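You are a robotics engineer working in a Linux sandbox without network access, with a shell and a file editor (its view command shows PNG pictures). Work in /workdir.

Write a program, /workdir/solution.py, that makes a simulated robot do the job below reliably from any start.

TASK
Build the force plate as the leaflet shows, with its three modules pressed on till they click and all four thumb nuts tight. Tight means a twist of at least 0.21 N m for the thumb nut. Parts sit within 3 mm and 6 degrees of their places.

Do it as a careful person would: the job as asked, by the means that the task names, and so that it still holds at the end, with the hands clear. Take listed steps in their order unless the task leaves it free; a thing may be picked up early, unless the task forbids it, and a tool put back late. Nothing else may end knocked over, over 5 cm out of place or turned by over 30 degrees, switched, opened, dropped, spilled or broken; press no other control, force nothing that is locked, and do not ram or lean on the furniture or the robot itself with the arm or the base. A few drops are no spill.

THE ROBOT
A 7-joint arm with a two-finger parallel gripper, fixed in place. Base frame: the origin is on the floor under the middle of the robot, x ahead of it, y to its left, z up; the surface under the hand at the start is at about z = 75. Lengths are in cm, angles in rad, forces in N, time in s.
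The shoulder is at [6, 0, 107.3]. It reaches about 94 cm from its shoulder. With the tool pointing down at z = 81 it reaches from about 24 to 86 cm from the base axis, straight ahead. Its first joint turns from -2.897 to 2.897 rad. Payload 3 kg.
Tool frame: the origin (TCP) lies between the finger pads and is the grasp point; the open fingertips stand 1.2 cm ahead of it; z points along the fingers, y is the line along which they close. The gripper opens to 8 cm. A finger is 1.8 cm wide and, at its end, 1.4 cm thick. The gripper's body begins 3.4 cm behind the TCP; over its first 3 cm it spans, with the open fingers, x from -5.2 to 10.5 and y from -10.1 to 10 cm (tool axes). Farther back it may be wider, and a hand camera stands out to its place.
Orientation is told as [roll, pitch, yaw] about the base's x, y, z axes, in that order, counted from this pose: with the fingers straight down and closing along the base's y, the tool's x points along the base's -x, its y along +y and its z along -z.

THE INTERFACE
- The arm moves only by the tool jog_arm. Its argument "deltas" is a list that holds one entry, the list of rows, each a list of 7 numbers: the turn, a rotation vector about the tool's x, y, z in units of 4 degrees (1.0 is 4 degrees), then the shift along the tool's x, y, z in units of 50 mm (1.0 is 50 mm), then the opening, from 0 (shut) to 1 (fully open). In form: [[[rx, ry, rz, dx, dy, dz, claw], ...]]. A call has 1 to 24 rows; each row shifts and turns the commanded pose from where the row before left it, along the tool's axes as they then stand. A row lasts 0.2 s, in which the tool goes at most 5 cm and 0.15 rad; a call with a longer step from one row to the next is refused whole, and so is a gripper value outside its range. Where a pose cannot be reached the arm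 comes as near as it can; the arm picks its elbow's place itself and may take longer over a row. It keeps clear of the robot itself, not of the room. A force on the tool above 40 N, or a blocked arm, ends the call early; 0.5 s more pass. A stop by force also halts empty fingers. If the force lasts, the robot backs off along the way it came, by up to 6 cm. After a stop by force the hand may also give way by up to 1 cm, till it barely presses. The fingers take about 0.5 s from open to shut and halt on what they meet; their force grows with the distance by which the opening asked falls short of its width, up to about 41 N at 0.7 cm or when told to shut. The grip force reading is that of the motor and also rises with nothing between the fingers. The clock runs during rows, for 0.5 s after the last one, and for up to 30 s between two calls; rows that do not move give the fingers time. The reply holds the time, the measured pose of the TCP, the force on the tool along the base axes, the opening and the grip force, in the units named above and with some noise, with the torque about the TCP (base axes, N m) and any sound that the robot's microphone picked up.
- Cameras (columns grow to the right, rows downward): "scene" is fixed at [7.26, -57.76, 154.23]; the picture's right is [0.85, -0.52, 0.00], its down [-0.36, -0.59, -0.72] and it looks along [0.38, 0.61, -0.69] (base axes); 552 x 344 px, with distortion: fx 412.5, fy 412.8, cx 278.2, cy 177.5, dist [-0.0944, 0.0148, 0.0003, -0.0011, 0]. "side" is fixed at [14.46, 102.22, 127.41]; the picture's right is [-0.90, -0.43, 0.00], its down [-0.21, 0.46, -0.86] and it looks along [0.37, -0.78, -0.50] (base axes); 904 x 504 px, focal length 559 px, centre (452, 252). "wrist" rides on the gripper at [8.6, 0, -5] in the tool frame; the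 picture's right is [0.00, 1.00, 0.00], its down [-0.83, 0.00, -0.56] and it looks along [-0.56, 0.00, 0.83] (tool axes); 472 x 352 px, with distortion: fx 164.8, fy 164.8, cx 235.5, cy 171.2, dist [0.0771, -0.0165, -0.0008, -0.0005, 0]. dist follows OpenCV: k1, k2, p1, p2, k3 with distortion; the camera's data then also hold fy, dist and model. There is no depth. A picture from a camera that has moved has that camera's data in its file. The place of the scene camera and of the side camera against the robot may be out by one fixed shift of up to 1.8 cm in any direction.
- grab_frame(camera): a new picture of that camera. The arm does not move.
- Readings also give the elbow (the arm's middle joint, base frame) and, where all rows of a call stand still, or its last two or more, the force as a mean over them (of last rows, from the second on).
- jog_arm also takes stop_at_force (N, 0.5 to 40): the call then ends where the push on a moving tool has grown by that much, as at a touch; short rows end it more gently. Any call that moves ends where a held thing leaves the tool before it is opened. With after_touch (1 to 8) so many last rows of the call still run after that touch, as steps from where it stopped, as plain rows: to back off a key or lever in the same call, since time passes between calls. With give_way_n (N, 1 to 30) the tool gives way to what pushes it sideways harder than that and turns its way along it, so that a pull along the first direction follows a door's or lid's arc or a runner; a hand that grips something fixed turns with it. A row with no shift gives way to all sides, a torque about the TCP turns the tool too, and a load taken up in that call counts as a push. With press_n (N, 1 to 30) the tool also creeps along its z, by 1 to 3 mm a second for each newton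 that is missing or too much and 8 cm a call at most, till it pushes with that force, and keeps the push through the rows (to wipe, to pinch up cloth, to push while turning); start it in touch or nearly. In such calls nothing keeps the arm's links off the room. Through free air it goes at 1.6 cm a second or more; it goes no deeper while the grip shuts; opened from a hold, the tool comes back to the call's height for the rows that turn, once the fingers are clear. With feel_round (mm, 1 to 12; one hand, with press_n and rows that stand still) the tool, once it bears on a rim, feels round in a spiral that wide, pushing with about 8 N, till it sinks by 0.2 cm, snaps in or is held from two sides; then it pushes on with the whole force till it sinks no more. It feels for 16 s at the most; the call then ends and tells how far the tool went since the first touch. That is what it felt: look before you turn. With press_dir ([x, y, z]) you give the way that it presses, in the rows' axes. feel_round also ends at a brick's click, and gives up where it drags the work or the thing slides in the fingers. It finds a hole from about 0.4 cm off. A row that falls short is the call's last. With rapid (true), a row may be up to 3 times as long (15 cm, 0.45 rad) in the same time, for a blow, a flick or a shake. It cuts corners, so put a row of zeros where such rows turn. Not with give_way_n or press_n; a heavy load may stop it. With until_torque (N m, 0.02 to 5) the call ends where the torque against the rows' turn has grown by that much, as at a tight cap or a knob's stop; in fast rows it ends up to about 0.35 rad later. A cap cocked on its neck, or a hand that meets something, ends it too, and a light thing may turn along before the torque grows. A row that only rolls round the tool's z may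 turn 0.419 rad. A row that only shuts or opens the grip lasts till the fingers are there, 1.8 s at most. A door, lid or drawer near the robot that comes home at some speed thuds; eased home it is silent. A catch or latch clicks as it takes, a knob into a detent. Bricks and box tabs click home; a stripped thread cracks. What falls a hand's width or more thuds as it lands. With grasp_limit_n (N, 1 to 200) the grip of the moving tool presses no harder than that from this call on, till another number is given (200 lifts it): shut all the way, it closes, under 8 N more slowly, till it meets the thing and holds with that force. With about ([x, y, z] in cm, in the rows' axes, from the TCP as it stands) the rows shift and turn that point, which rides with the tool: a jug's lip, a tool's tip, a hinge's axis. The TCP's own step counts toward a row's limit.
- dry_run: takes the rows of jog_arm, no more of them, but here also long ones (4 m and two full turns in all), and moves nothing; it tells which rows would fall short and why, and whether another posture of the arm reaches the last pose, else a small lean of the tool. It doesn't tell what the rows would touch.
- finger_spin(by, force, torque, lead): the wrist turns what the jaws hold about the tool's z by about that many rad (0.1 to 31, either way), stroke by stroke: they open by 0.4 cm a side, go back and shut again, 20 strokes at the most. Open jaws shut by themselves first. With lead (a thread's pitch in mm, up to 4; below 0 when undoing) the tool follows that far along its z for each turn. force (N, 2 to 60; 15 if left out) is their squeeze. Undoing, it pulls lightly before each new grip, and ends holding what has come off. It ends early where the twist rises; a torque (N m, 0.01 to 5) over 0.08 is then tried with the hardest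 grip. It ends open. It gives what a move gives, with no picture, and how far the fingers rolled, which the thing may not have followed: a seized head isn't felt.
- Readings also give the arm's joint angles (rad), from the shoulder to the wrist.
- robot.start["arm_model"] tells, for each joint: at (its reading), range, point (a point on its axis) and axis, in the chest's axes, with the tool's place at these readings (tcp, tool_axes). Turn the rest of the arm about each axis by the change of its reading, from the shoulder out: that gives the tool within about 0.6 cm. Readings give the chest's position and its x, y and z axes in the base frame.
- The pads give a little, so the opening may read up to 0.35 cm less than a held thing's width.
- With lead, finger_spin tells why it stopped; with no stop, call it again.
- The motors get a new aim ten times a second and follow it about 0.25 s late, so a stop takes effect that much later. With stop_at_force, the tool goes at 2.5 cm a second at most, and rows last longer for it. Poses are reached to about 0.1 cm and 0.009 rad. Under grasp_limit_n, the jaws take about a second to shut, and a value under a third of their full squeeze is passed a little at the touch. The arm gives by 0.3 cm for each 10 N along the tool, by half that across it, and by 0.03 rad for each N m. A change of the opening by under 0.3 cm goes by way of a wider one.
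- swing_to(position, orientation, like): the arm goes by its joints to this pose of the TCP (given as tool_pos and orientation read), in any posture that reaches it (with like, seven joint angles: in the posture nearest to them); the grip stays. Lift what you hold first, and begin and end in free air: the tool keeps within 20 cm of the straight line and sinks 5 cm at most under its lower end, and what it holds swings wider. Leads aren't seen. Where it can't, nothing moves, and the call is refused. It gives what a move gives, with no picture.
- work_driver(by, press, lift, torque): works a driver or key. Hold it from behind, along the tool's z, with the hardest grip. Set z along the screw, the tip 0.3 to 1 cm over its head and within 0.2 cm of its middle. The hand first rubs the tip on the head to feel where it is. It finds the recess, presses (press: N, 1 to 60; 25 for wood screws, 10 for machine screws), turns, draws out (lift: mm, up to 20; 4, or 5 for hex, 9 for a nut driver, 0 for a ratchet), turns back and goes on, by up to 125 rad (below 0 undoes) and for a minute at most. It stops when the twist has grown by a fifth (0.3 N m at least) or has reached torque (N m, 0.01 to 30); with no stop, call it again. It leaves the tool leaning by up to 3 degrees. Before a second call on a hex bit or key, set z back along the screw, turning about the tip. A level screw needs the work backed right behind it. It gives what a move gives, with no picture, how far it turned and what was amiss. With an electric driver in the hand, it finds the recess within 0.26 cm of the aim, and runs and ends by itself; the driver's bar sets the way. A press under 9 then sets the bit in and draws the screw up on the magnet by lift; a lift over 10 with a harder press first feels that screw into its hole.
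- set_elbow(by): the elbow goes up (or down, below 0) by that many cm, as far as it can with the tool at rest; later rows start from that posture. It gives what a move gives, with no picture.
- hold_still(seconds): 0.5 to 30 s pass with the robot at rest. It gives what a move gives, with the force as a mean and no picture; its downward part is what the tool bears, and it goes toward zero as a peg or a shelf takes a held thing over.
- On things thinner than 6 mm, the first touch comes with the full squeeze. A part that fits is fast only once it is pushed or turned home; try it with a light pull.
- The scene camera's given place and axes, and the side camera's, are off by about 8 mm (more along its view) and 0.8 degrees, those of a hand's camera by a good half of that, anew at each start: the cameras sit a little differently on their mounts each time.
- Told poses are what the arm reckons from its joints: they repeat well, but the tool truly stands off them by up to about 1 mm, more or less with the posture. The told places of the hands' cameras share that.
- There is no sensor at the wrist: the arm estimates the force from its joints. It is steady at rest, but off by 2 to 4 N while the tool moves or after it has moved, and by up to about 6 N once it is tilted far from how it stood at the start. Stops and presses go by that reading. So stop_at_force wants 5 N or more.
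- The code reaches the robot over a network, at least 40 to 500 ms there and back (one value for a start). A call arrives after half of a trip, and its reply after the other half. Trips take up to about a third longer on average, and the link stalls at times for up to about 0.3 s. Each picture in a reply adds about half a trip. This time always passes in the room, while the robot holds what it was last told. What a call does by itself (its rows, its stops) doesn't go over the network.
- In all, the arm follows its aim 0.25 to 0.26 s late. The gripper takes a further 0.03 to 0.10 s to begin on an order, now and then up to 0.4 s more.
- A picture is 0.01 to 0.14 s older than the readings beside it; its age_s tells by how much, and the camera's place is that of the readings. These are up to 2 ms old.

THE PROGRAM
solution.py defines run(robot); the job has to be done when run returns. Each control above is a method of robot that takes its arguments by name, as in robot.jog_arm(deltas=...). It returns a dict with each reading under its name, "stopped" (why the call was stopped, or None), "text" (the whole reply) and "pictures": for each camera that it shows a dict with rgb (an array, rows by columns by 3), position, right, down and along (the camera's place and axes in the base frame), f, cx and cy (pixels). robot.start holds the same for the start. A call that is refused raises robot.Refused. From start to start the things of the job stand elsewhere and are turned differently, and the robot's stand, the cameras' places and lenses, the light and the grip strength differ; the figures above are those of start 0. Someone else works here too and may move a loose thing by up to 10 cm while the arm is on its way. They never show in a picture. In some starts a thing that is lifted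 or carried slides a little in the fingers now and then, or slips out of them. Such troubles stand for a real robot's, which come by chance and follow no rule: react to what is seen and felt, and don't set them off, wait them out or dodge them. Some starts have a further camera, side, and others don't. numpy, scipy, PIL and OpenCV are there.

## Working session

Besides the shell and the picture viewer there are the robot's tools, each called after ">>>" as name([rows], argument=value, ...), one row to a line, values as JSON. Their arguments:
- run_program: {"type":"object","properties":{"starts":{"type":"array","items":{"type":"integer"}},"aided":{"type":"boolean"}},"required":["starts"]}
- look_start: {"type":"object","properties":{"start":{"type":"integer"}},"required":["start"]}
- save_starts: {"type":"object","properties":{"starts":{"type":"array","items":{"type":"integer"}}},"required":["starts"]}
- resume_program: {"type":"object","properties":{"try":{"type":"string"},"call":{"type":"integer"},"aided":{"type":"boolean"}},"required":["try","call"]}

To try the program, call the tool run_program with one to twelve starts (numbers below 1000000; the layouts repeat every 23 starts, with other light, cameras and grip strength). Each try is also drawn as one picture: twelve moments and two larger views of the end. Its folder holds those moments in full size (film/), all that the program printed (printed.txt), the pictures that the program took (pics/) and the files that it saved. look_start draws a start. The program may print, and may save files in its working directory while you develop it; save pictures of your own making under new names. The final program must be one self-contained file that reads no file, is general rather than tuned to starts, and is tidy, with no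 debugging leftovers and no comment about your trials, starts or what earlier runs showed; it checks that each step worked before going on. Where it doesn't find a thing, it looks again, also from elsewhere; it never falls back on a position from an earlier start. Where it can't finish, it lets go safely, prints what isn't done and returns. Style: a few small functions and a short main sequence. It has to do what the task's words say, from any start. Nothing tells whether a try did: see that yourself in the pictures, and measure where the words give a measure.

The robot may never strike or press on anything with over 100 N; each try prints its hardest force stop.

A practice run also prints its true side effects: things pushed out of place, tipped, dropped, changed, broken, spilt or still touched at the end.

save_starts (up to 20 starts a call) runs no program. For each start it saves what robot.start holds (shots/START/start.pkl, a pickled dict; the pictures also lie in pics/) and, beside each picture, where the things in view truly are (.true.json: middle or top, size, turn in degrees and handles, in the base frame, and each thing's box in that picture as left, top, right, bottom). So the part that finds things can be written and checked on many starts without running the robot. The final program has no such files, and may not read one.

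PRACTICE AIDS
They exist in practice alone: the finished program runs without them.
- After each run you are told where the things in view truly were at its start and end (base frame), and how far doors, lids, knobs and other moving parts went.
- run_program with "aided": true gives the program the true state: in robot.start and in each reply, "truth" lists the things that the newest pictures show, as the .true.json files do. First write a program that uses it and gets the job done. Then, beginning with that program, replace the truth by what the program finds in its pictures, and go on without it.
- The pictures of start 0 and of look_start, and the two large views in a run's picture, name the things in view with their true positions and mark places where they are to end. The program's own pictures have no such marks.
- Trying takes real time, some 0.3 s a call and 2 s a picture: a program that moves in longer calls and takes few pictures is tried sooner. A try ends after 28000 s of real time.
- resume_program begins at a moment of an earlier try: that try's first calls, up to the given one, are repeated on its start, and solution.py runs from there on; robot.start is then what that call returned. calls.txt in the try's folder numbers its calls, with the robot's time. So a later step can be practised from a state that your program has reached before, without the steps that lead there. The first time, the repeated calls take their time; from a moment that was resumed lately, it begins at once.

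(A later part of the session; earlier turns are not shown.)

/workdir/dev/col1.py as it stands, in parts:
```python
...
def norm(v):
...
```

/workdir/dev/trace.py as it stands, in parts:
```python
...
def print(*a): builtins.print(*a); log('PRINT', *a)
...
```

>>> run_program(starts=[161,162,163,164,165,166,167,168,169,170])

```text
start 161: the program ran to its end; ended at 1352 s after 859 calls; force stops 1, the hardest at 40 N; side effects: none; picture: runs/050_start161/film.png
truly, at the start (base frame, cm): force plate base middle [55.0, 15.0, 77.6], turned -90.0 degrees; load ring middle [38.4, 26.0, 76.1], turned 18.0 degrees; load ring middle [80.0, -16.0, 76.1], turned -154.0 degrees; load ring middle [52.9, -25.6, 76.1], turned 19.0 degrees; load ring middle [46.0, -3.2, 76.1], turned 159.0 degrees; deck plate middle [62.2, 59.3, 77.6], turned -171.0 degrees; fence peg middle [69.3, -32.6, 76.8], turned -155.0 degrees; fence peg middle [57.4, -15.1, 76.8], turned -173.0 degrees; fence peg middle [68.7, 26.2, 76.8], turned 63.0 degrees; fence peg middle [70.1, 2.8, 76.8], turned 33.0 degrees; vibration sensor middle [73.3, -19.3, 77.1], turned -149.0 degrees; vibration sensor middle [77.9, -25.0, 77.1], turned -26.0 degrees; backing board middle [42.0, 60.8, 75.6], turned -57.0 degrees; pine test piece middle [47.5, 39.2, 77.2], turned -48.0 degrees; amplifier module middle [37.6, -1.6, 75.9], turned 19.0 degrees; battery module middle [37.7, 6.6, 76.5], turned 21.0 degrees
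truly, at the end (base frame, cm): force plate base middle [54.9, 15.0, 77.6], turned -90.0 degrees; load ring middle [52.7, 4.5, 77.3], turned -15.0 degrees; load ring middle [61.1, 4.5, 77.3], turned -109.0 degrees; load ring middle [52.7, 25.5, 77.3], turned 79.0 degrees; load ring middle [61.2, 25.4, 77.3], turned -172.0 degrees; deck plate middle [57.0, 15.0, 80.0], turned 90.0 degrees; fence peg middle [60.0, 18.6, 79.5], turned -64.0 degrees; fence peg middle [60.0, 11.4, 79.5], turned -143.0 degrees; fence peg middle [53.9, 18.6, 79.5], turned 64.0 degrees; fence peg middle [53.9, 11.4, 79.5], turned 80.0 degrees; vibration sensor middle [56.9, 25.6, 79.9], turned -45.0 degrees; vibration sensor middle [56.9, 4.6, 79.9], turned 78.0 degrees; backing board middle [57.1, 15.0, 79.6], turned -90.0 degrees; pine test piece middle [56.9, 15.0, 82.4], turned -90.0 degrees; amplifier module middle [56.9, 15.0, 77.1], turned 90.0 degrees; battery module middle [47.7, 19.2, 77.8], turned -90.0 degrees
load ring: it is not seen where it was; trying again
thumb nut: it slipped out of the fingers; trying again
The force plate is built.

start 162: the program ran to its end; ended at 1547 s after 919 calls; force stops 0; side effects: none; picture: runs/050_start162/film.png
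truly, at the start (base frame, cm): force plate base middle [42.1, 46.2, 77.6], turned -46.0 degrees; load ring middle [64.8, 3.3, 76.1], turned 105.0 degrees; load ring middle [60.3, 12.4, 76.1], turned -44.0 degrees; load ring middle [45.7, 14.3, 76.1], turned 130.0 degrees; load ring middle [65.1, 21.6, 76.1], turned -12.0 degrees; deck plate middle [19.2, 74.3, 78.2], turned -175.0 degrees; fence peg middle [57.9, 50.8, 76.8], turned -136.0 degrees; fence peg middle [83.8, 27.6, 76.8], turned 111.0 degrees; fence peg middle [76.3, 36.7, 76.8], turned -76.0 degrees; fence peg middle [88.5, 16.6, 76.8], turned -151.0 degrees; vibration sensor middle [68.0, 9.2, 77.1], turned -141.0 degrees; vibration sensor middle [61.5, 40.7, 77.1], turned 16.0 degrees; backing board middle [10.8, 53.4, 75.6], turned 162.0 degrees; pine test piece middle [28.5, 37.6, 77.2], turned 149.0 degrees; amplifier module middle [56.6, 23.6, 75.9], turned -176.0 degrees; battery module middle [42.0, 20.4, 76.5], turned -72.0 degrees
truly, at the end (base frame, cm): force plate base middle [42.0, 46.1, 77.6], turned -46.0 degrees; load ring middle [47.8, 37.1, 77.3], turned 144.0 degrees; load ring middle [53.8, 42.9, 77.3], turned -16.0 degrees; load ring middle [39.1, 57.9, 77.3], turned 129.0 degrees; load ring middle [33.1, 52.1, 77.3], turned 32.0 degrees; deck plate middle [43.4, 47.6, 80.0], turned 134.0 degrees; fence peg middle [38.8, 48.1, 79.5], turned -92.0 degrees; fence peg middle [43.7, 43.0, 79.5], turned 175.0 degrees; fence peg middle [43.1, 52.3, 79.5], turned -77.0 degrees; fence peg middle [48.1, 47.2, 79.5], turned 179.0 degrees; vibration sensor middle [36.1, 55.2, 79.9], turned -20.0 degrees; vibration sensor middle [50.8, 40.1, 79.9], turned -91.0 degrees; backing board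 middle [43.4, 47.7, 79.6], turned 134.0 degrees; pine test piece middle [43.5, 47.7, 82.4], turned 135.0 degrees; amplifier module middle [43.4, 47.5, 77.1], turned -46.0 degrees; battery module middle [33.8, 44.0, 77.8], turned -45.0 degrees
amplifier module: it is not seen where it was; trying again
thumb nut: it slipped out of the fingers; trying again
thumb nut: it slipped out of the fingers; trying again
The force plate is built.

start 163: the program ran to its end; ended at 1763 s after 1068 calls; force stops 2, the hardest at 40 N; side effects: none; picture: runs/050_start163/film.png
truly, at the start (base frame, cm): force plate base middle [37.3, 39.5, 77.6], turned 137.0 degrees; load ring middle [79.6, 27.7, 76.1], turned -172.0 degrees; load ring middle [63.6, 37.5, 76.1], turned -127.0 degrees; load ring middle [83.4, 35.5, 76.1], turned -152.0 degrees; load ring middle [62.7, -10.4, 76.1], turned -63.0 degrees; deck plate middle [20.1, 76.7, 77.6], turned 164.0 degrees; fence peg middle [70.9, 6.2, 76.8], turned -54.0 degrees; fence peg middle [48.5, 24.6, 76.8], turned -2.0 degrees; fence peg middle [48.4, 18.8, 76.8], turned -173.0 degrees; fence peg middle [45.6, 22.0, 76.8], turned 12.0 degrees; vibration sensor middle [54.7, 25.8, 77.1], turned 24.0 degrees; vibration sensor middle [60.6, 12.5, 77.1], turned 5.0 degrees; backing board middle [5.8, 72.4, 75.6], turned 39.0 degrees; pine test piece middle [12.7, 47.5, 77.2], turned -7.0 degrees; amplifier module middle [57.7, 43.6, 75.9], turned -11.0 degrees; battery module middle [61.4, 5.2, 76.5], turned 71.0 degrees
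truly, at the end (base frame, cm): force plate base middle [37.1, 39.4, 77.6], turned 137.0 degrees; load ring middle [46.2, 33.8, 77.3], turned -82.0 degrees; load ring middle [40.5, 27.7, 77.3], turned -125.0 degrees; load ring middle [25.2, 42.0, 77.3], turned -21.0 degrees; load ring middle [31.0, 48.2, 77.3], turned -25.0 degrees; deck plate middle [35.7, 37.9, 80.0], turned 137.0 degrees; fence peg middle [35.3, 42.5, 79.5], turned 22.0 degrees; fence peg middle [31.1, 38.1, 79.5], turned 2.0 degrees; fence peg middle [40.4, 37.6, 79.5], turned -143.0 degrees; fence peg middle [36.3, 33.2, 79.5], turned 43.0 degrees; vibration sensor middle [43.4, 30.6, 79.9], turned -52.0 degrees; vibration sensor middle [28.2, 45.1, 79.9], turned 96.0 degrees; backing board middle [35.7, 37.9, 79.6], turned -43.0 degrees; pine test piece middle [35.8, 37.8, 82.4], turned -44.0 degrees; amplifier module middle [35.7, 37.9, 77.1], turned -44.0 degrees; battery module middle [45.2, 41.8, 77.7], turned -43.0 degrees
load ring: it slipped out of the fingers; trying again
load ring: it slipped out of the fingers; trying again
load ring: its place is out of reach; trying again
load ring: it slipped out of the fingers; trying again
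thumb nut: it slipped out of the fingers; trying again
backing board: it slipped out of the fingers; trying again
backing board: it slipped out of the fingers; trying again
The force plate is built.

start 164: the program ran to its end; ended at 1195 s after 788 calls; force stops 0; side effects: none; picture: runs/050_start164/film.png
truly, at the start (base frame, cm): force plate base middle [48.5, 43.7, 77.6], turned -38.0 degrees; load ring middle [40.9, 25.3, 76.1], turned 77.0 degrees; load ring middle [46.4, 19.8, 76.1], turned -138.0 degrees; load ring middle [85.8, 34.9, 76.1], turned -107.0 degrees; load ring middle [72.3, 7.4, 76.1], turned 154.0 degrees; deck plate middle [23.9, 71.9, 78.0], turned -111.0 degrees; fence peg middle [67.5, 22.3, 76.8], turned -131.0 degrees; fence peg middle [31.8, 27.2, 76.8], turned 57.0 degrees; fence peg middle [65.0, 47.2, 76.8], turned 143.0 degrees; fence peg middle [71.3, 15.1, 76.8], turned 155.0 degrees; vibration sensor middle [56.8, 4.8, 77.1], turned -136.0 degrees; vibration sensor middle [62.7, 31.0, 77.1], turned 97.0 degrees; backing board middle [21.7, 52.5, 75.6], turned 143.0 degrees; pine test piece middle [9.9, 48.7, 77.2], turned -30.0 degrees; amplifier module middle [61.4, 23.8, 75.9], turned -72.0 degrees; battery module middle [78.1, 0.4, 76.5], turned 25.0 degrees
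truly, at the end (base frame, cm): force plate base middle [48.3, 43.6, 77.6], turned -38.0 degrees; load ring middle [38.7, 48.4, 77.3], turned 99.0 degrees; load ring middle [55.3, 35.5, 77.3], turned -131.0 degrees; load ring middle [60.4, 42.1, 77.3], turned -174.0 degrees; load ring middle [43.9, 54.9, 77.3], turned -167.0 degrees; deck plate middle [49.5, 45.2, 80.0], turned 142.0 degrees; fence peg middle [48.6, 49.8, 79.5], turned -65.0 degrees; fence peg middle [50.5, 40.6, 79.5], turned 19.0 degrees; fence peg middle [44.8, 45.0, 79.5], turned 174.0 degrees; fence peg middle [54.3, 45.5, 79.5], turned 178.0 degrees; vibration sensor middle [41.1, 51.7, 79.9], turned 8.0 degrees; vibration sensor middle [57.9, 38.8, 79.9], turned 57.0 degrees; backing board middle [49.6, 45.3, 79.6], turned 142.0 degrees; pine test piece middle [49.6, 45.3, 82.4], turned -38.0 degrees; amplifier module middle [49.5, 45.2, 77.1], turned -37.0 degrees; battery module middle [40.5, 40.4, 77.8], turned -38.0 degrees
The force plate is built.

start 165: the program ran to its end; ended at 1415 s after 909 calls; force stops 4, the hardest at 40 N; side effects: none; picture: runs/050_start165/film.png
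truly, at the start (base frame, cm): force plate base middle [33.6, 51.7, 77.6], turned -45.0 degrees; load ring middle [18.2, 47.1, 76.1], turned -9.0 degrees; load ring middle [25.0, 36.3, 76.1], turned 64.0 degrees; load ring middle [58.2, 15.0, 76.1], turned 104.0 degrees; load ring middle [54.1, 8.2, 76.1], turned -66.0 degrees; deck plate middle [-5.2, 76.1, 76.6], turned 53.0 degrees; fence peg middle [31.9, 25.8, 76.8], turned 106.0 degrees; fence peg middle [62.5, 45.5, 76.8], turned -44.0 degrees; fence peg middle [51.4, 55.1, 76.8], turned -157.0 degrees; fence peg middle [65.7, 25.1, 76.8], turned -46.0 degrees; vibration sensor middle [39.5, 18.9, 77.1], turned -63.0 degrees; vibration sensor middle [56.8, 35.3, 75.9], turned 126.0 degrees; backing board middle [2.7, 62.2, 75.6], turned -145.0 degrees; pine test piece middle [14.4, 60.2, 77.2], turned 53.0 degrees; amplifier module middle [52.8, 25.3, 75.9], turned -18.0 degrees; battery module middle [69.7, 45.1, 76.5], turned -81.0 degrees
truly, at the end (base frame, cm): force plate base middle [33.4, 51.6, 77.6], turned -45.0 degrees; load ring middle [30.5, 63.3, 77.3], turned 20.0 degrees; load ring middle [24.5, 57.4, 77.3], turned 74.0 degrees; load ring middle [45.2, 48.5, 77.3], turned 128.0 degrees; load ring middle [39.2, 42.6, 77.3], turned -36.0 degrees; deck plate middle [34.8, 53.0, 80.0], turned -45.0 degrees; fence peg middle [35.2, 48.2, 79.5], turned 135.0 degrees; fence peg middle [34.4, 57.7, 79.5], turned 1.0 degrees; fence peg middle [39.6, 52.6, 79.5], turned -129.0 degrees; fence peg middle [30.1, 53.4, 79.5], turned -15.0 degrees; vibration sensor middle [27.4, 60.4, 79.9], turned 42.0 degrees; vibration sensor middle [42.2, 45.6, 79.9], turned -166.0 degrees; backing board middle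 [34.9, 53.1, 79.6], turned 135.0 degrees; pine test piece middle [34.8, 52.9, 82.4], turned 135.0 degrees; amplifier module middle [34.8, 53.0, 77.1], turned -45.0 degrees; battery module middle [25.2, 49.3, 77.7], turned -45.0 degrees
battery module: it slipped out of the fingers; trying again
The force plate is built.

start 166: the program ran to its end; ended at 1177 s after 769 calls; force stops 0; side effects: none; picture: runs/050_start166/film.png
truly, at the start (base frame, cm): force plate base middle [50.2, 49.6, 77.6], turned -45.0 degrees; load ring middle [40.3, 29.5, 76.1], turned -24.0 degrees; load ring middle [91.4, 13.1, 76.1], turned 141.0 degrees; load ring middle [74.6, 18.5, 76.1], turned 88.0 degrees; load ring middle [71.3, 4.9, 76.1], turned -141.0 degrees; deck plate middle [13.1, 76.5, 76.6], turned 103.0 degrees; fence peg middle [73.2, 49.3, 76.8], turned 159.0 degrees; fence peg middle [69.6, 55.2, 76.8], turned 82.0 degrees; fence peg middle [64.9, 21.2, 76.8], turned 23.0 degrees; fence peg middle [63.3, 10.6, 76.8], turned 48.0 degrees; vibration sensor middle [65.6, 53.7, 77.1], turned 13.0 degrees; vibration sensor middle [53.5, 18.6, 77.1], turned 170.0 degrees; backing board middle [28.7, 59.9, 75.6], turned 50.0 degrees; pine test piece middle [54.2, 66.6, 77.2], turned -46.0 degrees; amplifier module middle [39.2, 38.8, 75.9], turned 176.0 degrees; battery module middle [73.3, 10.8, 76.5], turned 117.0 degrees
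truly, at the end (base frame, cm): force plate base middle [50.1, 49.5, 77.6], turned -45.0 degrees; load ring middle [47.1, 61.3, 77.3], turned -9.0 degrees; load ring middle [56.0, 40.5, 77.3], turned -24.0 degrees; load ring middle [41.1, 55.5, 77.3], turned 140.0 degrees; load ring middle [61.8, 46.5, 77.3], turned -111.0 degrees; deck plate middle [51.4, 51.0, 80.0], turned -45.0 degrees; fence peg middle [56.1, 50.5, 79.5], turned 174.0 degrees; fence peg middle [46.8, 51.4, 79.5], turned -60.0 degrees; fence peg middle [51.7, 46.2, 79.5], turned 90.0 degrees; fence peg middle [51.1, 55.7, 79.5], turned 107.0 degrees; vibration sensor middle [44.0, 58.4, 79.9], turned -4.0 degrees; vibration sensor middle [58.8, 43.5, 79.9], turned 97.0 degrees; backing board middle [51.5, 50.9, 79.6], turned 134.0 degrees; pine test piece middle [51.4, 50.9, 82.4], turned -45.0 degrees; amplifier module middle [51.5, 50.9, 77.1], turned 135.0 degrees; battery module middle [42.0, 47.3, 77.8], turned 135.0 degrees
pine test piece: it is out of reach; trying again
The force plate is built.

start 167: the program ran to its end; ended at 1411 s after 788 calls; force stops 0; side effects: none; picture: runs/050_start167/film.png
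truly, at the start (base frame, cm): force plate base middle [38.1, 46.6, 77.6], turned -48.0 degrees; load ring middle [55.5, 16.1, 76.1], turned 161.0 degrees; load ring middle [37.7, 18.3, 76.1], turned 156.0 degrees; load ring middle [61.3, 1.7, 76.1], turned 175.0 degrees; load ring middle [69.3, 10.2, 76.1], turned 159.0 degrees; deck plate middle [24.4, 73.8, 77.6], turned 22.0 degrees; fence peg middle [51.0, 9.3, 76.8], turned -9.0 degrees; fence peg middle [51.9, 51.9, 76.8], turned 174.0 degrees; fence peg middle [79.0, 32.8, 76.8], turned 159.0 degrees; fence peg middle [57.8, 21.5, 76.8], turned 29.0 degrees; vibration sensor middle [92.8, 19.3, 77.1], turned -81.0 degrees; vibration sensor middle [74.3, 33.8, 75.9], turned -53.0 degrees; backing board middle [12.2, 53.9, 75.6], turned 52.0 degrees; pine test piece middle [28.7, 33.0, 77.2], turned -70.0 degrees; amplifier module middle [46.6, 15.2, 75.9], turned 134.0 degrees; battery module middle [37.4, 26.3, 76.5], turned -45.0 degrees
truly, at the end (base frame, cm): force plate base middle [38.1, 46.5, 77.6], turned -48.0 degrees; load ring middle [29.4, 52.9, 77.3], turned -137.0 degrees; load ring middle [43.4, 37.3, 77.3], turned 166.0 degrees; load ring middle [35.7, 58.5, 77.3], turned -129.0 degrees; load ring middle [49.7, 42.9, 77.3], turned -173.0 degrees; deck plate middle [39.6, 47.9, 80.0], turned -48.0 degrees; fence peg middle [39.5, 52.6, 79.5], turned 46.0 degrees; fence peg middle [35.0, 48.5, 79.5], turned -176.0 degrees; fence peg middle [39.8, 43.2, 79.5], turned -98.0 degrees; fence peg middle [44.3, 47.3, 79.5], turned 69.0 degrees; vibration sensor middle [32.6, 55.8, 79.9], turned 159.0 degrees; vibration sensor middle [46.7, 40.1, 79.9], turned 146.0 degrees; backing board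 middle [39.7, 47.8, 79.6], turned 132.0 degrees; pine test piece middle [39.6, 47.9, 82.4], turned -49.0 degrees; amplifier module middle [39.5, 47.9, 77.1], turned 132.0 degrees; battery module middle [29.8, 44.8, 77.8], turned -48.0 degrees
vibration sensor: it is not seen where it was; trying again
The force plate is built.

start 168: the program ran to its end; ended at 1383 s after 843 calls; force stops 1, the hardest at 40 N; side effects: none; picture: runs/050_start168/film.png
truly, at the start (base frame, cm): force plate base middle [35.4, 49.5, 77.6], turned -45.0 degrees; load ring middle [56.9, 30.1, 76.1], turned -108.0 degrees; load ring middle [30.8, 31.6, 76.1], turned -6.0 degrees; load ring middle [45.4, 20.3, 76.1], turned -167.0 degrees; load ring middle [70.7, 15.6, 76.1], turned -9.0 degrees; deck plate middle [20.4, 82.6, 77.4], turned -148.0 degrees; fence peg middle [39.1, 63.4, 76.8], turned 137.0 degrees; fence peg middle [48.1, 10.7, 76.8], turned -160.0 degrees; fence peg middle [59.3, 47.9, 75.7], turned -53.0 degrees; fence peg middle [51.1, 25.9, 76.8], turned -115.0 degrees; vibration sensor middle [68.7, 40.2, 77.1], turned 31.0 degrees; vibration sensor middle [53.0, 53.8, 77.1], turned -151.0 degrees; backing board middle [-2.0, 70.0, 75.6], turned 103.0 degrees; pine test piece middle [11.5, 61.6, 77.2], turned -86.0 degrees; amplifier module middle [24.3, 37.3, 75.9], turned -141.0 degrees; battery module middle [65.4, 23.2, 76.5], turned 0.0 degrees
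truly, at the end (base frame, cm): force plate base middle [35.2, 49.4, 77.6], turned -45.0 degrees; load ring middle [47.0, 46.3, 77.3], turned -94.0 degrees; load ring middle [26.3, 55.3, 77.3], turned 23.0 degrees; load ring middle [32.3, 61.2, 77.3], turned -152.0 degrees; load ring middle [41.0, 40.5, 77.3], turned 21.0 degrees; deck plate middle [36.7, 50.9, 80.0], turned 135.0 degrees; fence peg middle [41.3, 50.5, 79.5], turned -178.0 degrees; fence peg middle [32.0, 51.3, 79.5], turned -116.0 degrees; fence peg middle [37.0, 46.2, 79.5], turned -12.0 degrees; fence peg middle [36.3, 55.6, 79.5], turned -72.0 degrees; vibration sensor middle [29.3, 58.3, 79.9], turned 142.0 degrees; vibration sensor middle [44.1, 43.5, 79.9], turned 1.0 degrees; backing board middle [36.7, 50.9, 79.6], turned 135.0 degrees; pine test piece middle [36.6, 50.8, 82.4], turned -45.0 degrees; amplifier module middle [36.7, 50.8, 77.1], turned -45.0 degrees; battery module middle [27.0, 47.2, 77.7], turned -45.0 degrees
deck plate: it slipped out of the fingers; trying again
fence peg: it is not seen where it was; trying again
pine test piece: it slipped out of the fingers; trying again
The force plate is built.

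start 169: the program ran to its end; ended at 1275 s after 773 calls; force stops 3, the hardest at 40 N; side effects: none; picture: runs/050_start169/film.png
truly, at the start (base frame, cm): force plate base middle [45.2, 19.7, 77.6], turned -92.0 degrees; load ring middle [66.6, -17.2, 76.1], turned -19.0 degrees; load ring middle [58.9, -30.1, 76.1], turned -174.0 degrees; load ring middle [73.6, -11.2, 76.1], turned 87.0 degrees; load ring middle [53.7, -4.2, 76.1], turned -70.0 degrees; deck plate middle [47.5, 60.2, 78.1], turned 163.0 degrees; fence peg middle [58.4, 7.6, 76.8], turned 96.0 degrees; fence peg middle [35.9, -20.0, 76.8], turned 76.0 degrees; fence peg middle [54.8, -12.8, 76.8], turned -125.0 degrees; fence peg middle [49.0, -2.9, 76.8], turned 159.0 degrees; vibration sensor middle [45.3, -22.9, 77.1], turned -107.0 degrees; vibration sensor middle [40.2, -28.7, 77.1], turned 149.0 degrees; backing board middle [41.5, 68.3, 75.6], turned 17.0 degrees; pine test piece middle [40.5, 42.3, 77.2], turned 86.0 degrees; amplifier module middle [30.1, 26.3, 75.9], turned -61.0 degrees; battery module middle [34.2, -31.8, 76.5], turned -3.0 degrees
truly, at the end (base frame, cm): force plate base middle [45.1, 19.6, 77.6], turned -92.0 degrees; load ring middle [50.9, 9.0, 77.3], turned 25.0 degrees; load ring middle [42.5, 9.2, 77.3], turned -146.0 degrees; load ring middle [43.4, 30.2, 77.3], turned 84.0 degrees; load ring middle [51.8, 29.9, 77.3], turned -27.0 degrees; deck plate middle [47.2, 19.5, 80.0], turned 88.0 degrees; fence peg middle [50.3, 23.0, 79.5], turned 124.0 degrees; fence peg middle [44.0, 16.0, 79.5], turned 134.0 degrees; fence peg middle [50.1, 15.8, 79.5], turned -98.0 degrees; fence peg middle [44.3, 23.2, 79.5],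 turned -174.0 degrees; vibration sensor middle [47.6, 30.0, 79.9], turned 10.0 degrees; vibration sensor middle [46.7, 9.1, 79.9], turned -79.0 degrees; backing board middle [47.2, 19.5, 79.6], turned -92.0 degrees; pine test piece middle [47.1, 19.5, 82.4], turned 88.0 degrees; amplifier module middle [47.1, 19.6, 77.1], turned -94.0 degrees; battery module middle [37.9, 24.1, 77.7], turned 88.0 degrees
The force plate is built.

start 170: the program ran to its end; ended at 1471 s after 752 calls; force stops 0; side effects: none; picture: runs/050_start170/film.png
truly, at the start (base frame, cm): force plate base middle [56.0, 26.0, 77.6], turned -89.0 degrees; load ring middle [58.0, -1.6, 76.1], turned 94.0 degrees; load ring middle [70.1, 27.4, 76.1], turned 14.0 degrees; load ring middle [50.0, -2.5, 76.1], turned -42.0 degrees; load ring middle [42.5, -12.9, 76.1], turned -78.0 degrees; deck plate middle [48.1, 72.3, 77.8], turned -18.0 degrees; fence peg middle [59.6, -9.3, 76.8], turned 19.0 degrees; fence peg middle [36.9, 26.4, 76.8], turned -143.0 degrees; fence peg middle [73.4, 10.3, 76.8], turned 62.0 degrees; fence peg middle [74.2, 17.9, 76.8], turned 117.0 degrees; vibration sensor middle [39.8, 11.8, 77.1], turned 26.0 degrees; vibration sensor middle [67.6, -25.9, 77.1], turned -123.0 degrees; backing board middle [44.3, 68.2, 75.6], turned -99.0 degrees; pine test piece middle [47.8, 50.3, 77.2], turned -118.0 degrees; amplifier module middle [39.2, 34.7, 75.9], turned 42.0 degrees; battery module middle [51.4, -13.7, 76.5], turned -6.0 degrees
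truly, at the end (base frame, cm): force plate base middle [56.0, 25.9, 77.6], turned -90.0 degrees; load ring middle [62.3, 15.5, 77.3], turned 100.0 degrees; load ring middle [53.8, 15.4, 77.3], turned 59.0 degrees; load ring middle [62.1, 36.4, 77.3], turned -10.0 degrees; load ring middle [53.7, 36.4, 77.3], turned -30.0 degrees; deck plate middle [58.0, 25.9, 80.0], turned -90.0 degrees; fence peg middle [61.1, 22.3, 79.5], turned 50.0 degrees; fence peg middle [61.1, 29.5, 79.5], turned -155.0 degrees; fence peg middle [55.0, 29.5, 79.5], turned 108.0 degrees; fence peg middle [55.0, 22.2, 79.5], turned -139.0 degrees; vibration sensor middle [58.0, 36.3, 79.9], turned 100.0 degrees; vibration sensor middle [58.1, 15.4, 79.9], turned -2.0 degrees; backing board middle [58.0, 25.8, 79.6], turned -90.0 degrees; pine test piece middle [58.0, 25.9, 82.4], turned -89.0 degrees; amplifier module middle [58.0, 25.9, 77.1], turned 91.0 degrees; battery module middle [48.5, 30.1, 77.7], turned -89.0 degrees
load ring: it is not seen where it was; trying again
The force plate is built.
```

```bash
cd /workdir; cmp solution.py runs/050_start161/solution.py && echo "solution.py is the one that ran"
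cat > /tmp/m.py <<'E'
import glob,cv2,numpy as np,os
tiles=[]
for d in sorted(glob.glob('/workdir/runs/050_start*')):
    f=sorted(glob.glob(d+'/pics/*wrist.png'),key=lambda f:int(os.path.basename(f).split('_')[0]))[-1]
    a=cv2.resize(cv2.imread(f)[60:340,50:440],(390,280))
    b=cv2.resize(cv2.imread(sorted(glob.glob(d+'/film/*.png'))[-1])[60:340,130:520],(390,280))
    im=np.vstack([b,a]);cv2.putText(im,d[-3:],(5,20),0,0.7,(0,0,255),2);tiles.append(im)
cv2.imwrite('/tmp/m050.png',np.vstack([np.hstack(tiles[:5]),np.hstack(tiles[5:])]))
# base, yaw | 4 rings, deck, 4 pegs, 2 sensors, board, pine, amp, battery
D={161:(54.9,15.0,-90,[52.7,4.5,61.1,4.5,52.7,25.5,61.2,25.4,57.0,15.0,60.0,18.6,60.0,11.4,53.9,18.6,53.9,11.4,56.9,25.6,56.9,4.6,57.1,15.0,56.9,15.0,56.9,15.0,47.7,19.2]),
162:(42.0,46.1,-46,[47.8,37.1,53.8,42.9,39.1,57.9,33.1,52.1,43.4,47.6,38.8,48.1,43.7,43.0,43.1,52.3,48.1,47.2,36.1,55.2,50.8,40.1,43.4,47.7,43.5,47.7,43.4,47.5,33.8,44.0]),
163:(37.1,39.4,137,[46.2,33.8,40.5,27.7,25.2,42.0,31.0,48.2,35.7,37.9,35.3,42.5,31.1,38.1,40.4,37.6,36.3,33.2,43.4,30.6,28.2,45.1,35.7,37.9,35.8,37.8,35.7,37.9,45.2,41.8]),
164:(48.3,43.6,-38,[38.7,48.4,55.3,35.5,60.4,42.1,43.9,54.9,49.5,45.2,48.6,49.8,50.5,40.6,44.8,45.0,54.3,45.5,41.1,51.7,57.9,38.8,49.6,45.3,49.6,45.3,49.5,45.2,40.5,40.4]),
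165:(33.4,51.6,-45,[30.5,63.3,24.5,57.4,45.2,48.5,39.2,42.6,34.8,53.0,35.2,48.2,34.4,57.7,39.6,52.6,30.1,53.4,27.4,60.4,42.2,45.6,34.9,53.1,34.8,52.9,34.8,53.0,25.2,49.3]),
166:(50.1,49.5,-45,[47.1,61.3,56.0,40.5,41.1,55.5,61.8,46.5,51.4,51.0,56.1,50.5,46.8,51.4,51.7,46.2,51.1,55.7,44.0,58.4,58.8,43.5,51.5,50.9,51.4,50.9,51.5,50.9,42.0,47.3]),
167:(38.1,46.5,-48,[29.4,52.9,43.4,37.3,35.7,58.5,49.7,42.9,39.6,47.9,39.5,52.6,35.0,48.5,39.8,43.2,44.3,47.3,32.6,55.8,46.7,40.1,39.7,47.8,39.6,47.9,39.5,47.9,29.8,44.8]),
168:(35.2,49.4,-45,[47.0,46.3,26.3,55.3,32.3,61.2,41.0,40.5,36.7,50.9,41.3,50.5,32.0,51.3,37.0,46.2,36.3,55.6,29.3,58.3,44.1,43.5,36.7,50.9,36.6,50.8,36.7,50.8,27.0,47.2]),
169:(45.1,19.6,-92,[50.9,9.0,42.5,9.2,43.4,30.2,51.8,29.9,47.2,19.5,50.3,23.0,44.0,16.0,50.1,15.8,44.3,23.2,47.6,30.0,46.7,9.1,47.2,19.5,47.1,19.5,47.1,19.6,37.9,24.1]),
170:(56.0,25.9,-90,[62.3,15.5,53.8,15.4,62.1,36.4,53.7,36.4,58.0,25.9,61.1,22.3,61.1,29.5,55.0,29.5,55.0,22.2,58.0,36.3,58.1,15.4,58.0,25.8,58.0,25.9,58.0,25.9,48.5,30.1])}
q=lambda a,b:[(x,2+y) for x in(-a,a) for y in(-b,b)]
S=[q(10.5,4.2)]*4+[q(0,0)]+[q(3.6,3.05)]*4+[q(10.5,0)]*2+[q(0,0)]*3+[[(-4.2,-7.4)]]
N='ring '*4+'deck '+'peg '*4+'sensor '*2+'board pine amp battery'
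for s,(x,y,a,p) in D.items():
    def err(a):
        c,n=np.cos(np.radians(a)),np.sin(np.radians(a));L=(np.reshape(p,(-1,2))-(x,y))@np.array([[c,-n],[n,c]])
        return np.array([np.linalg.norm(np.array(k)-l,axis=1).min() for k,l in zip(S,L)])
    e=min((err(a+d) for d in np.linspace(-.5,.5,11)),key=lambda e:e@e);print(s,'worst %.1f mm'%(10*e.max()),N.split()[e.argmax()])
E
python /tmp/m.py; grep -c slipped runs/050_start*/printed.txt | tr '\n' ' '
```

```text
solution.py is the one that ran
161 worst 2.0 mm board
162 worst 2.2 mm peg
163 worst 1.7 mm peg
164 worst 1.5 mm sensor
165 worst 1.6 mm ring
166 worst 2.0 mm peg
167 worst 1.5 mm sensor
168 worst 1.8 mm sensor
169 worst 1.4 mm ring
170 worst 1.2 mm sensor
runs/050_start161/printed.txt:1 runs/050_start162/printed.txt:2 runs/050_start163/printed.txt:6 runs/050_start164/printed.txt:0 runs/050_start165/printed.txt:1 runs/050_start166/printed.txt:0 runs/050_start167/printed.txt:0 runs/050_start168/printed.txt:2 runs/050_start169/printed.txt:0 runs/050_start170/printed.txt:0 
```

View /tmp/m050.png

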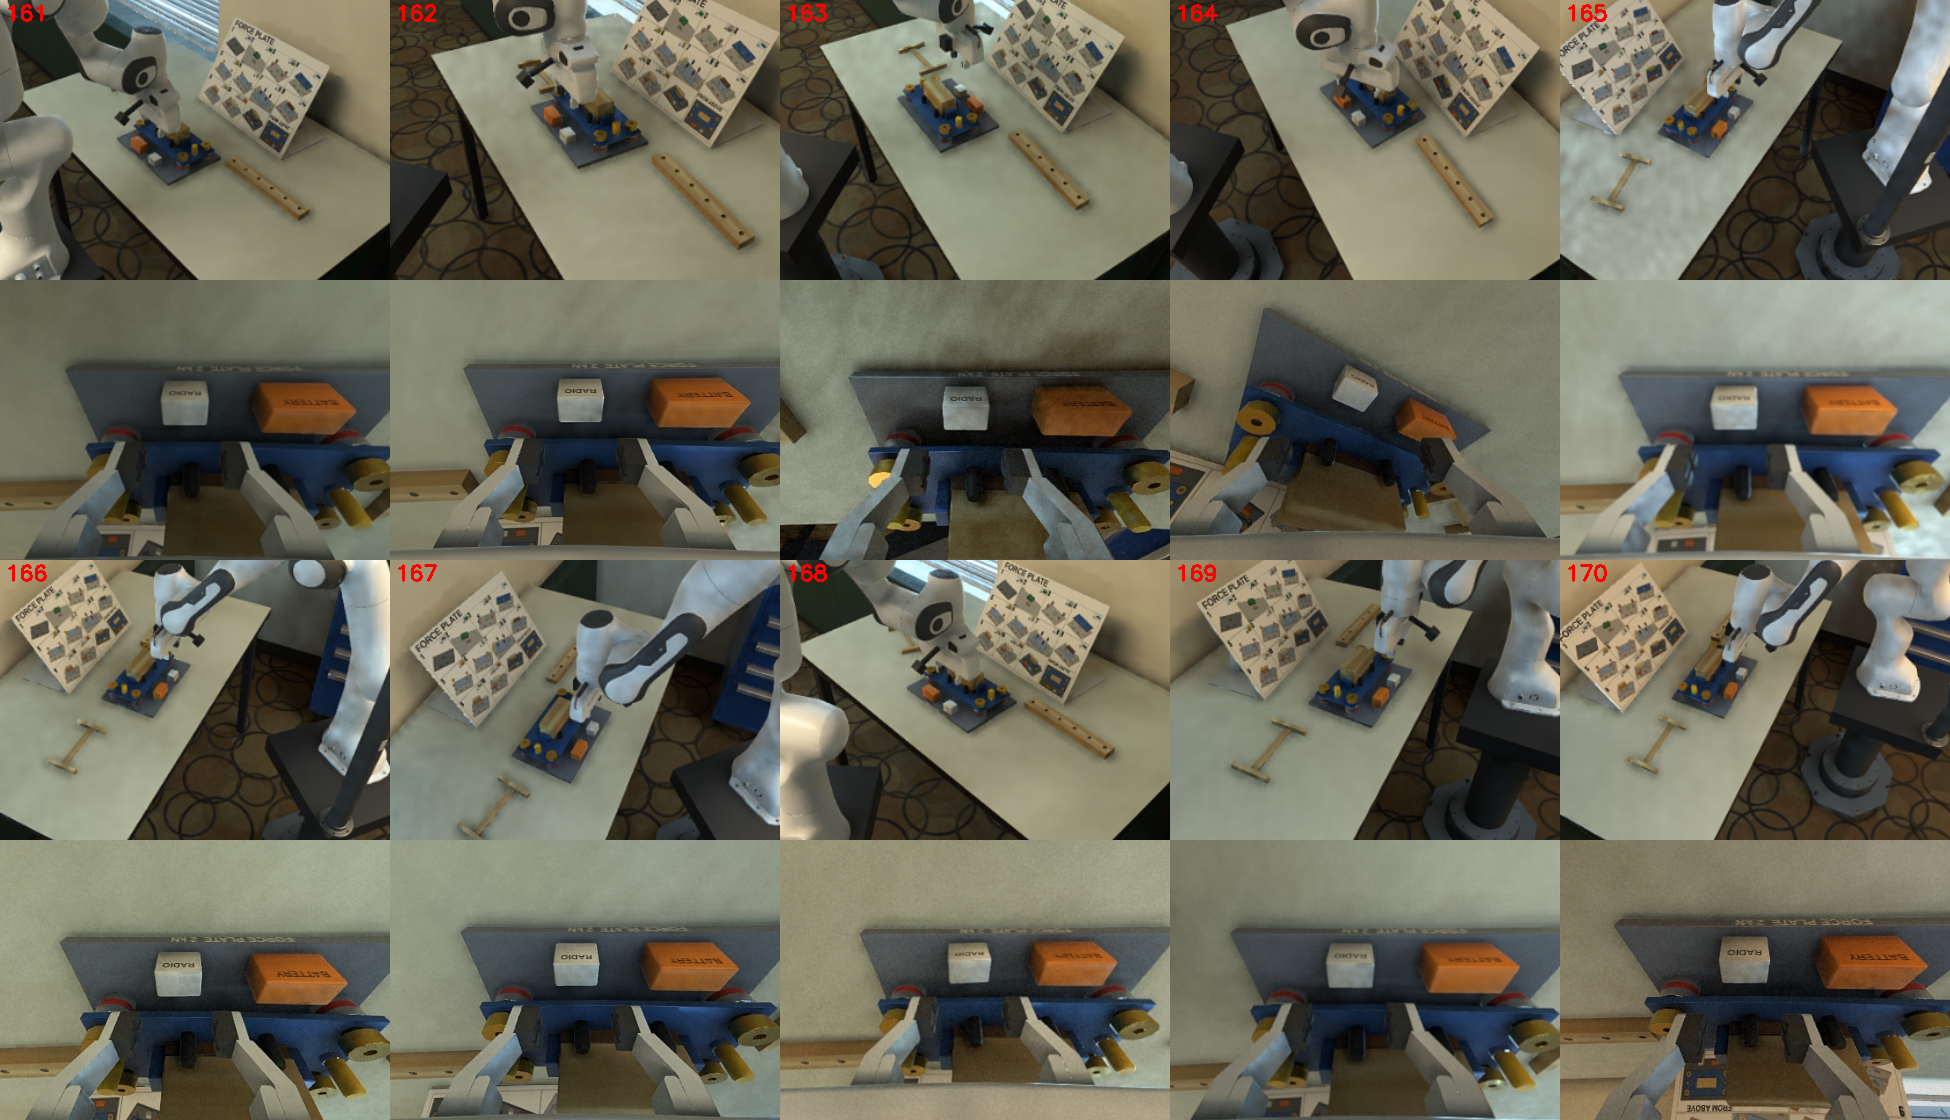

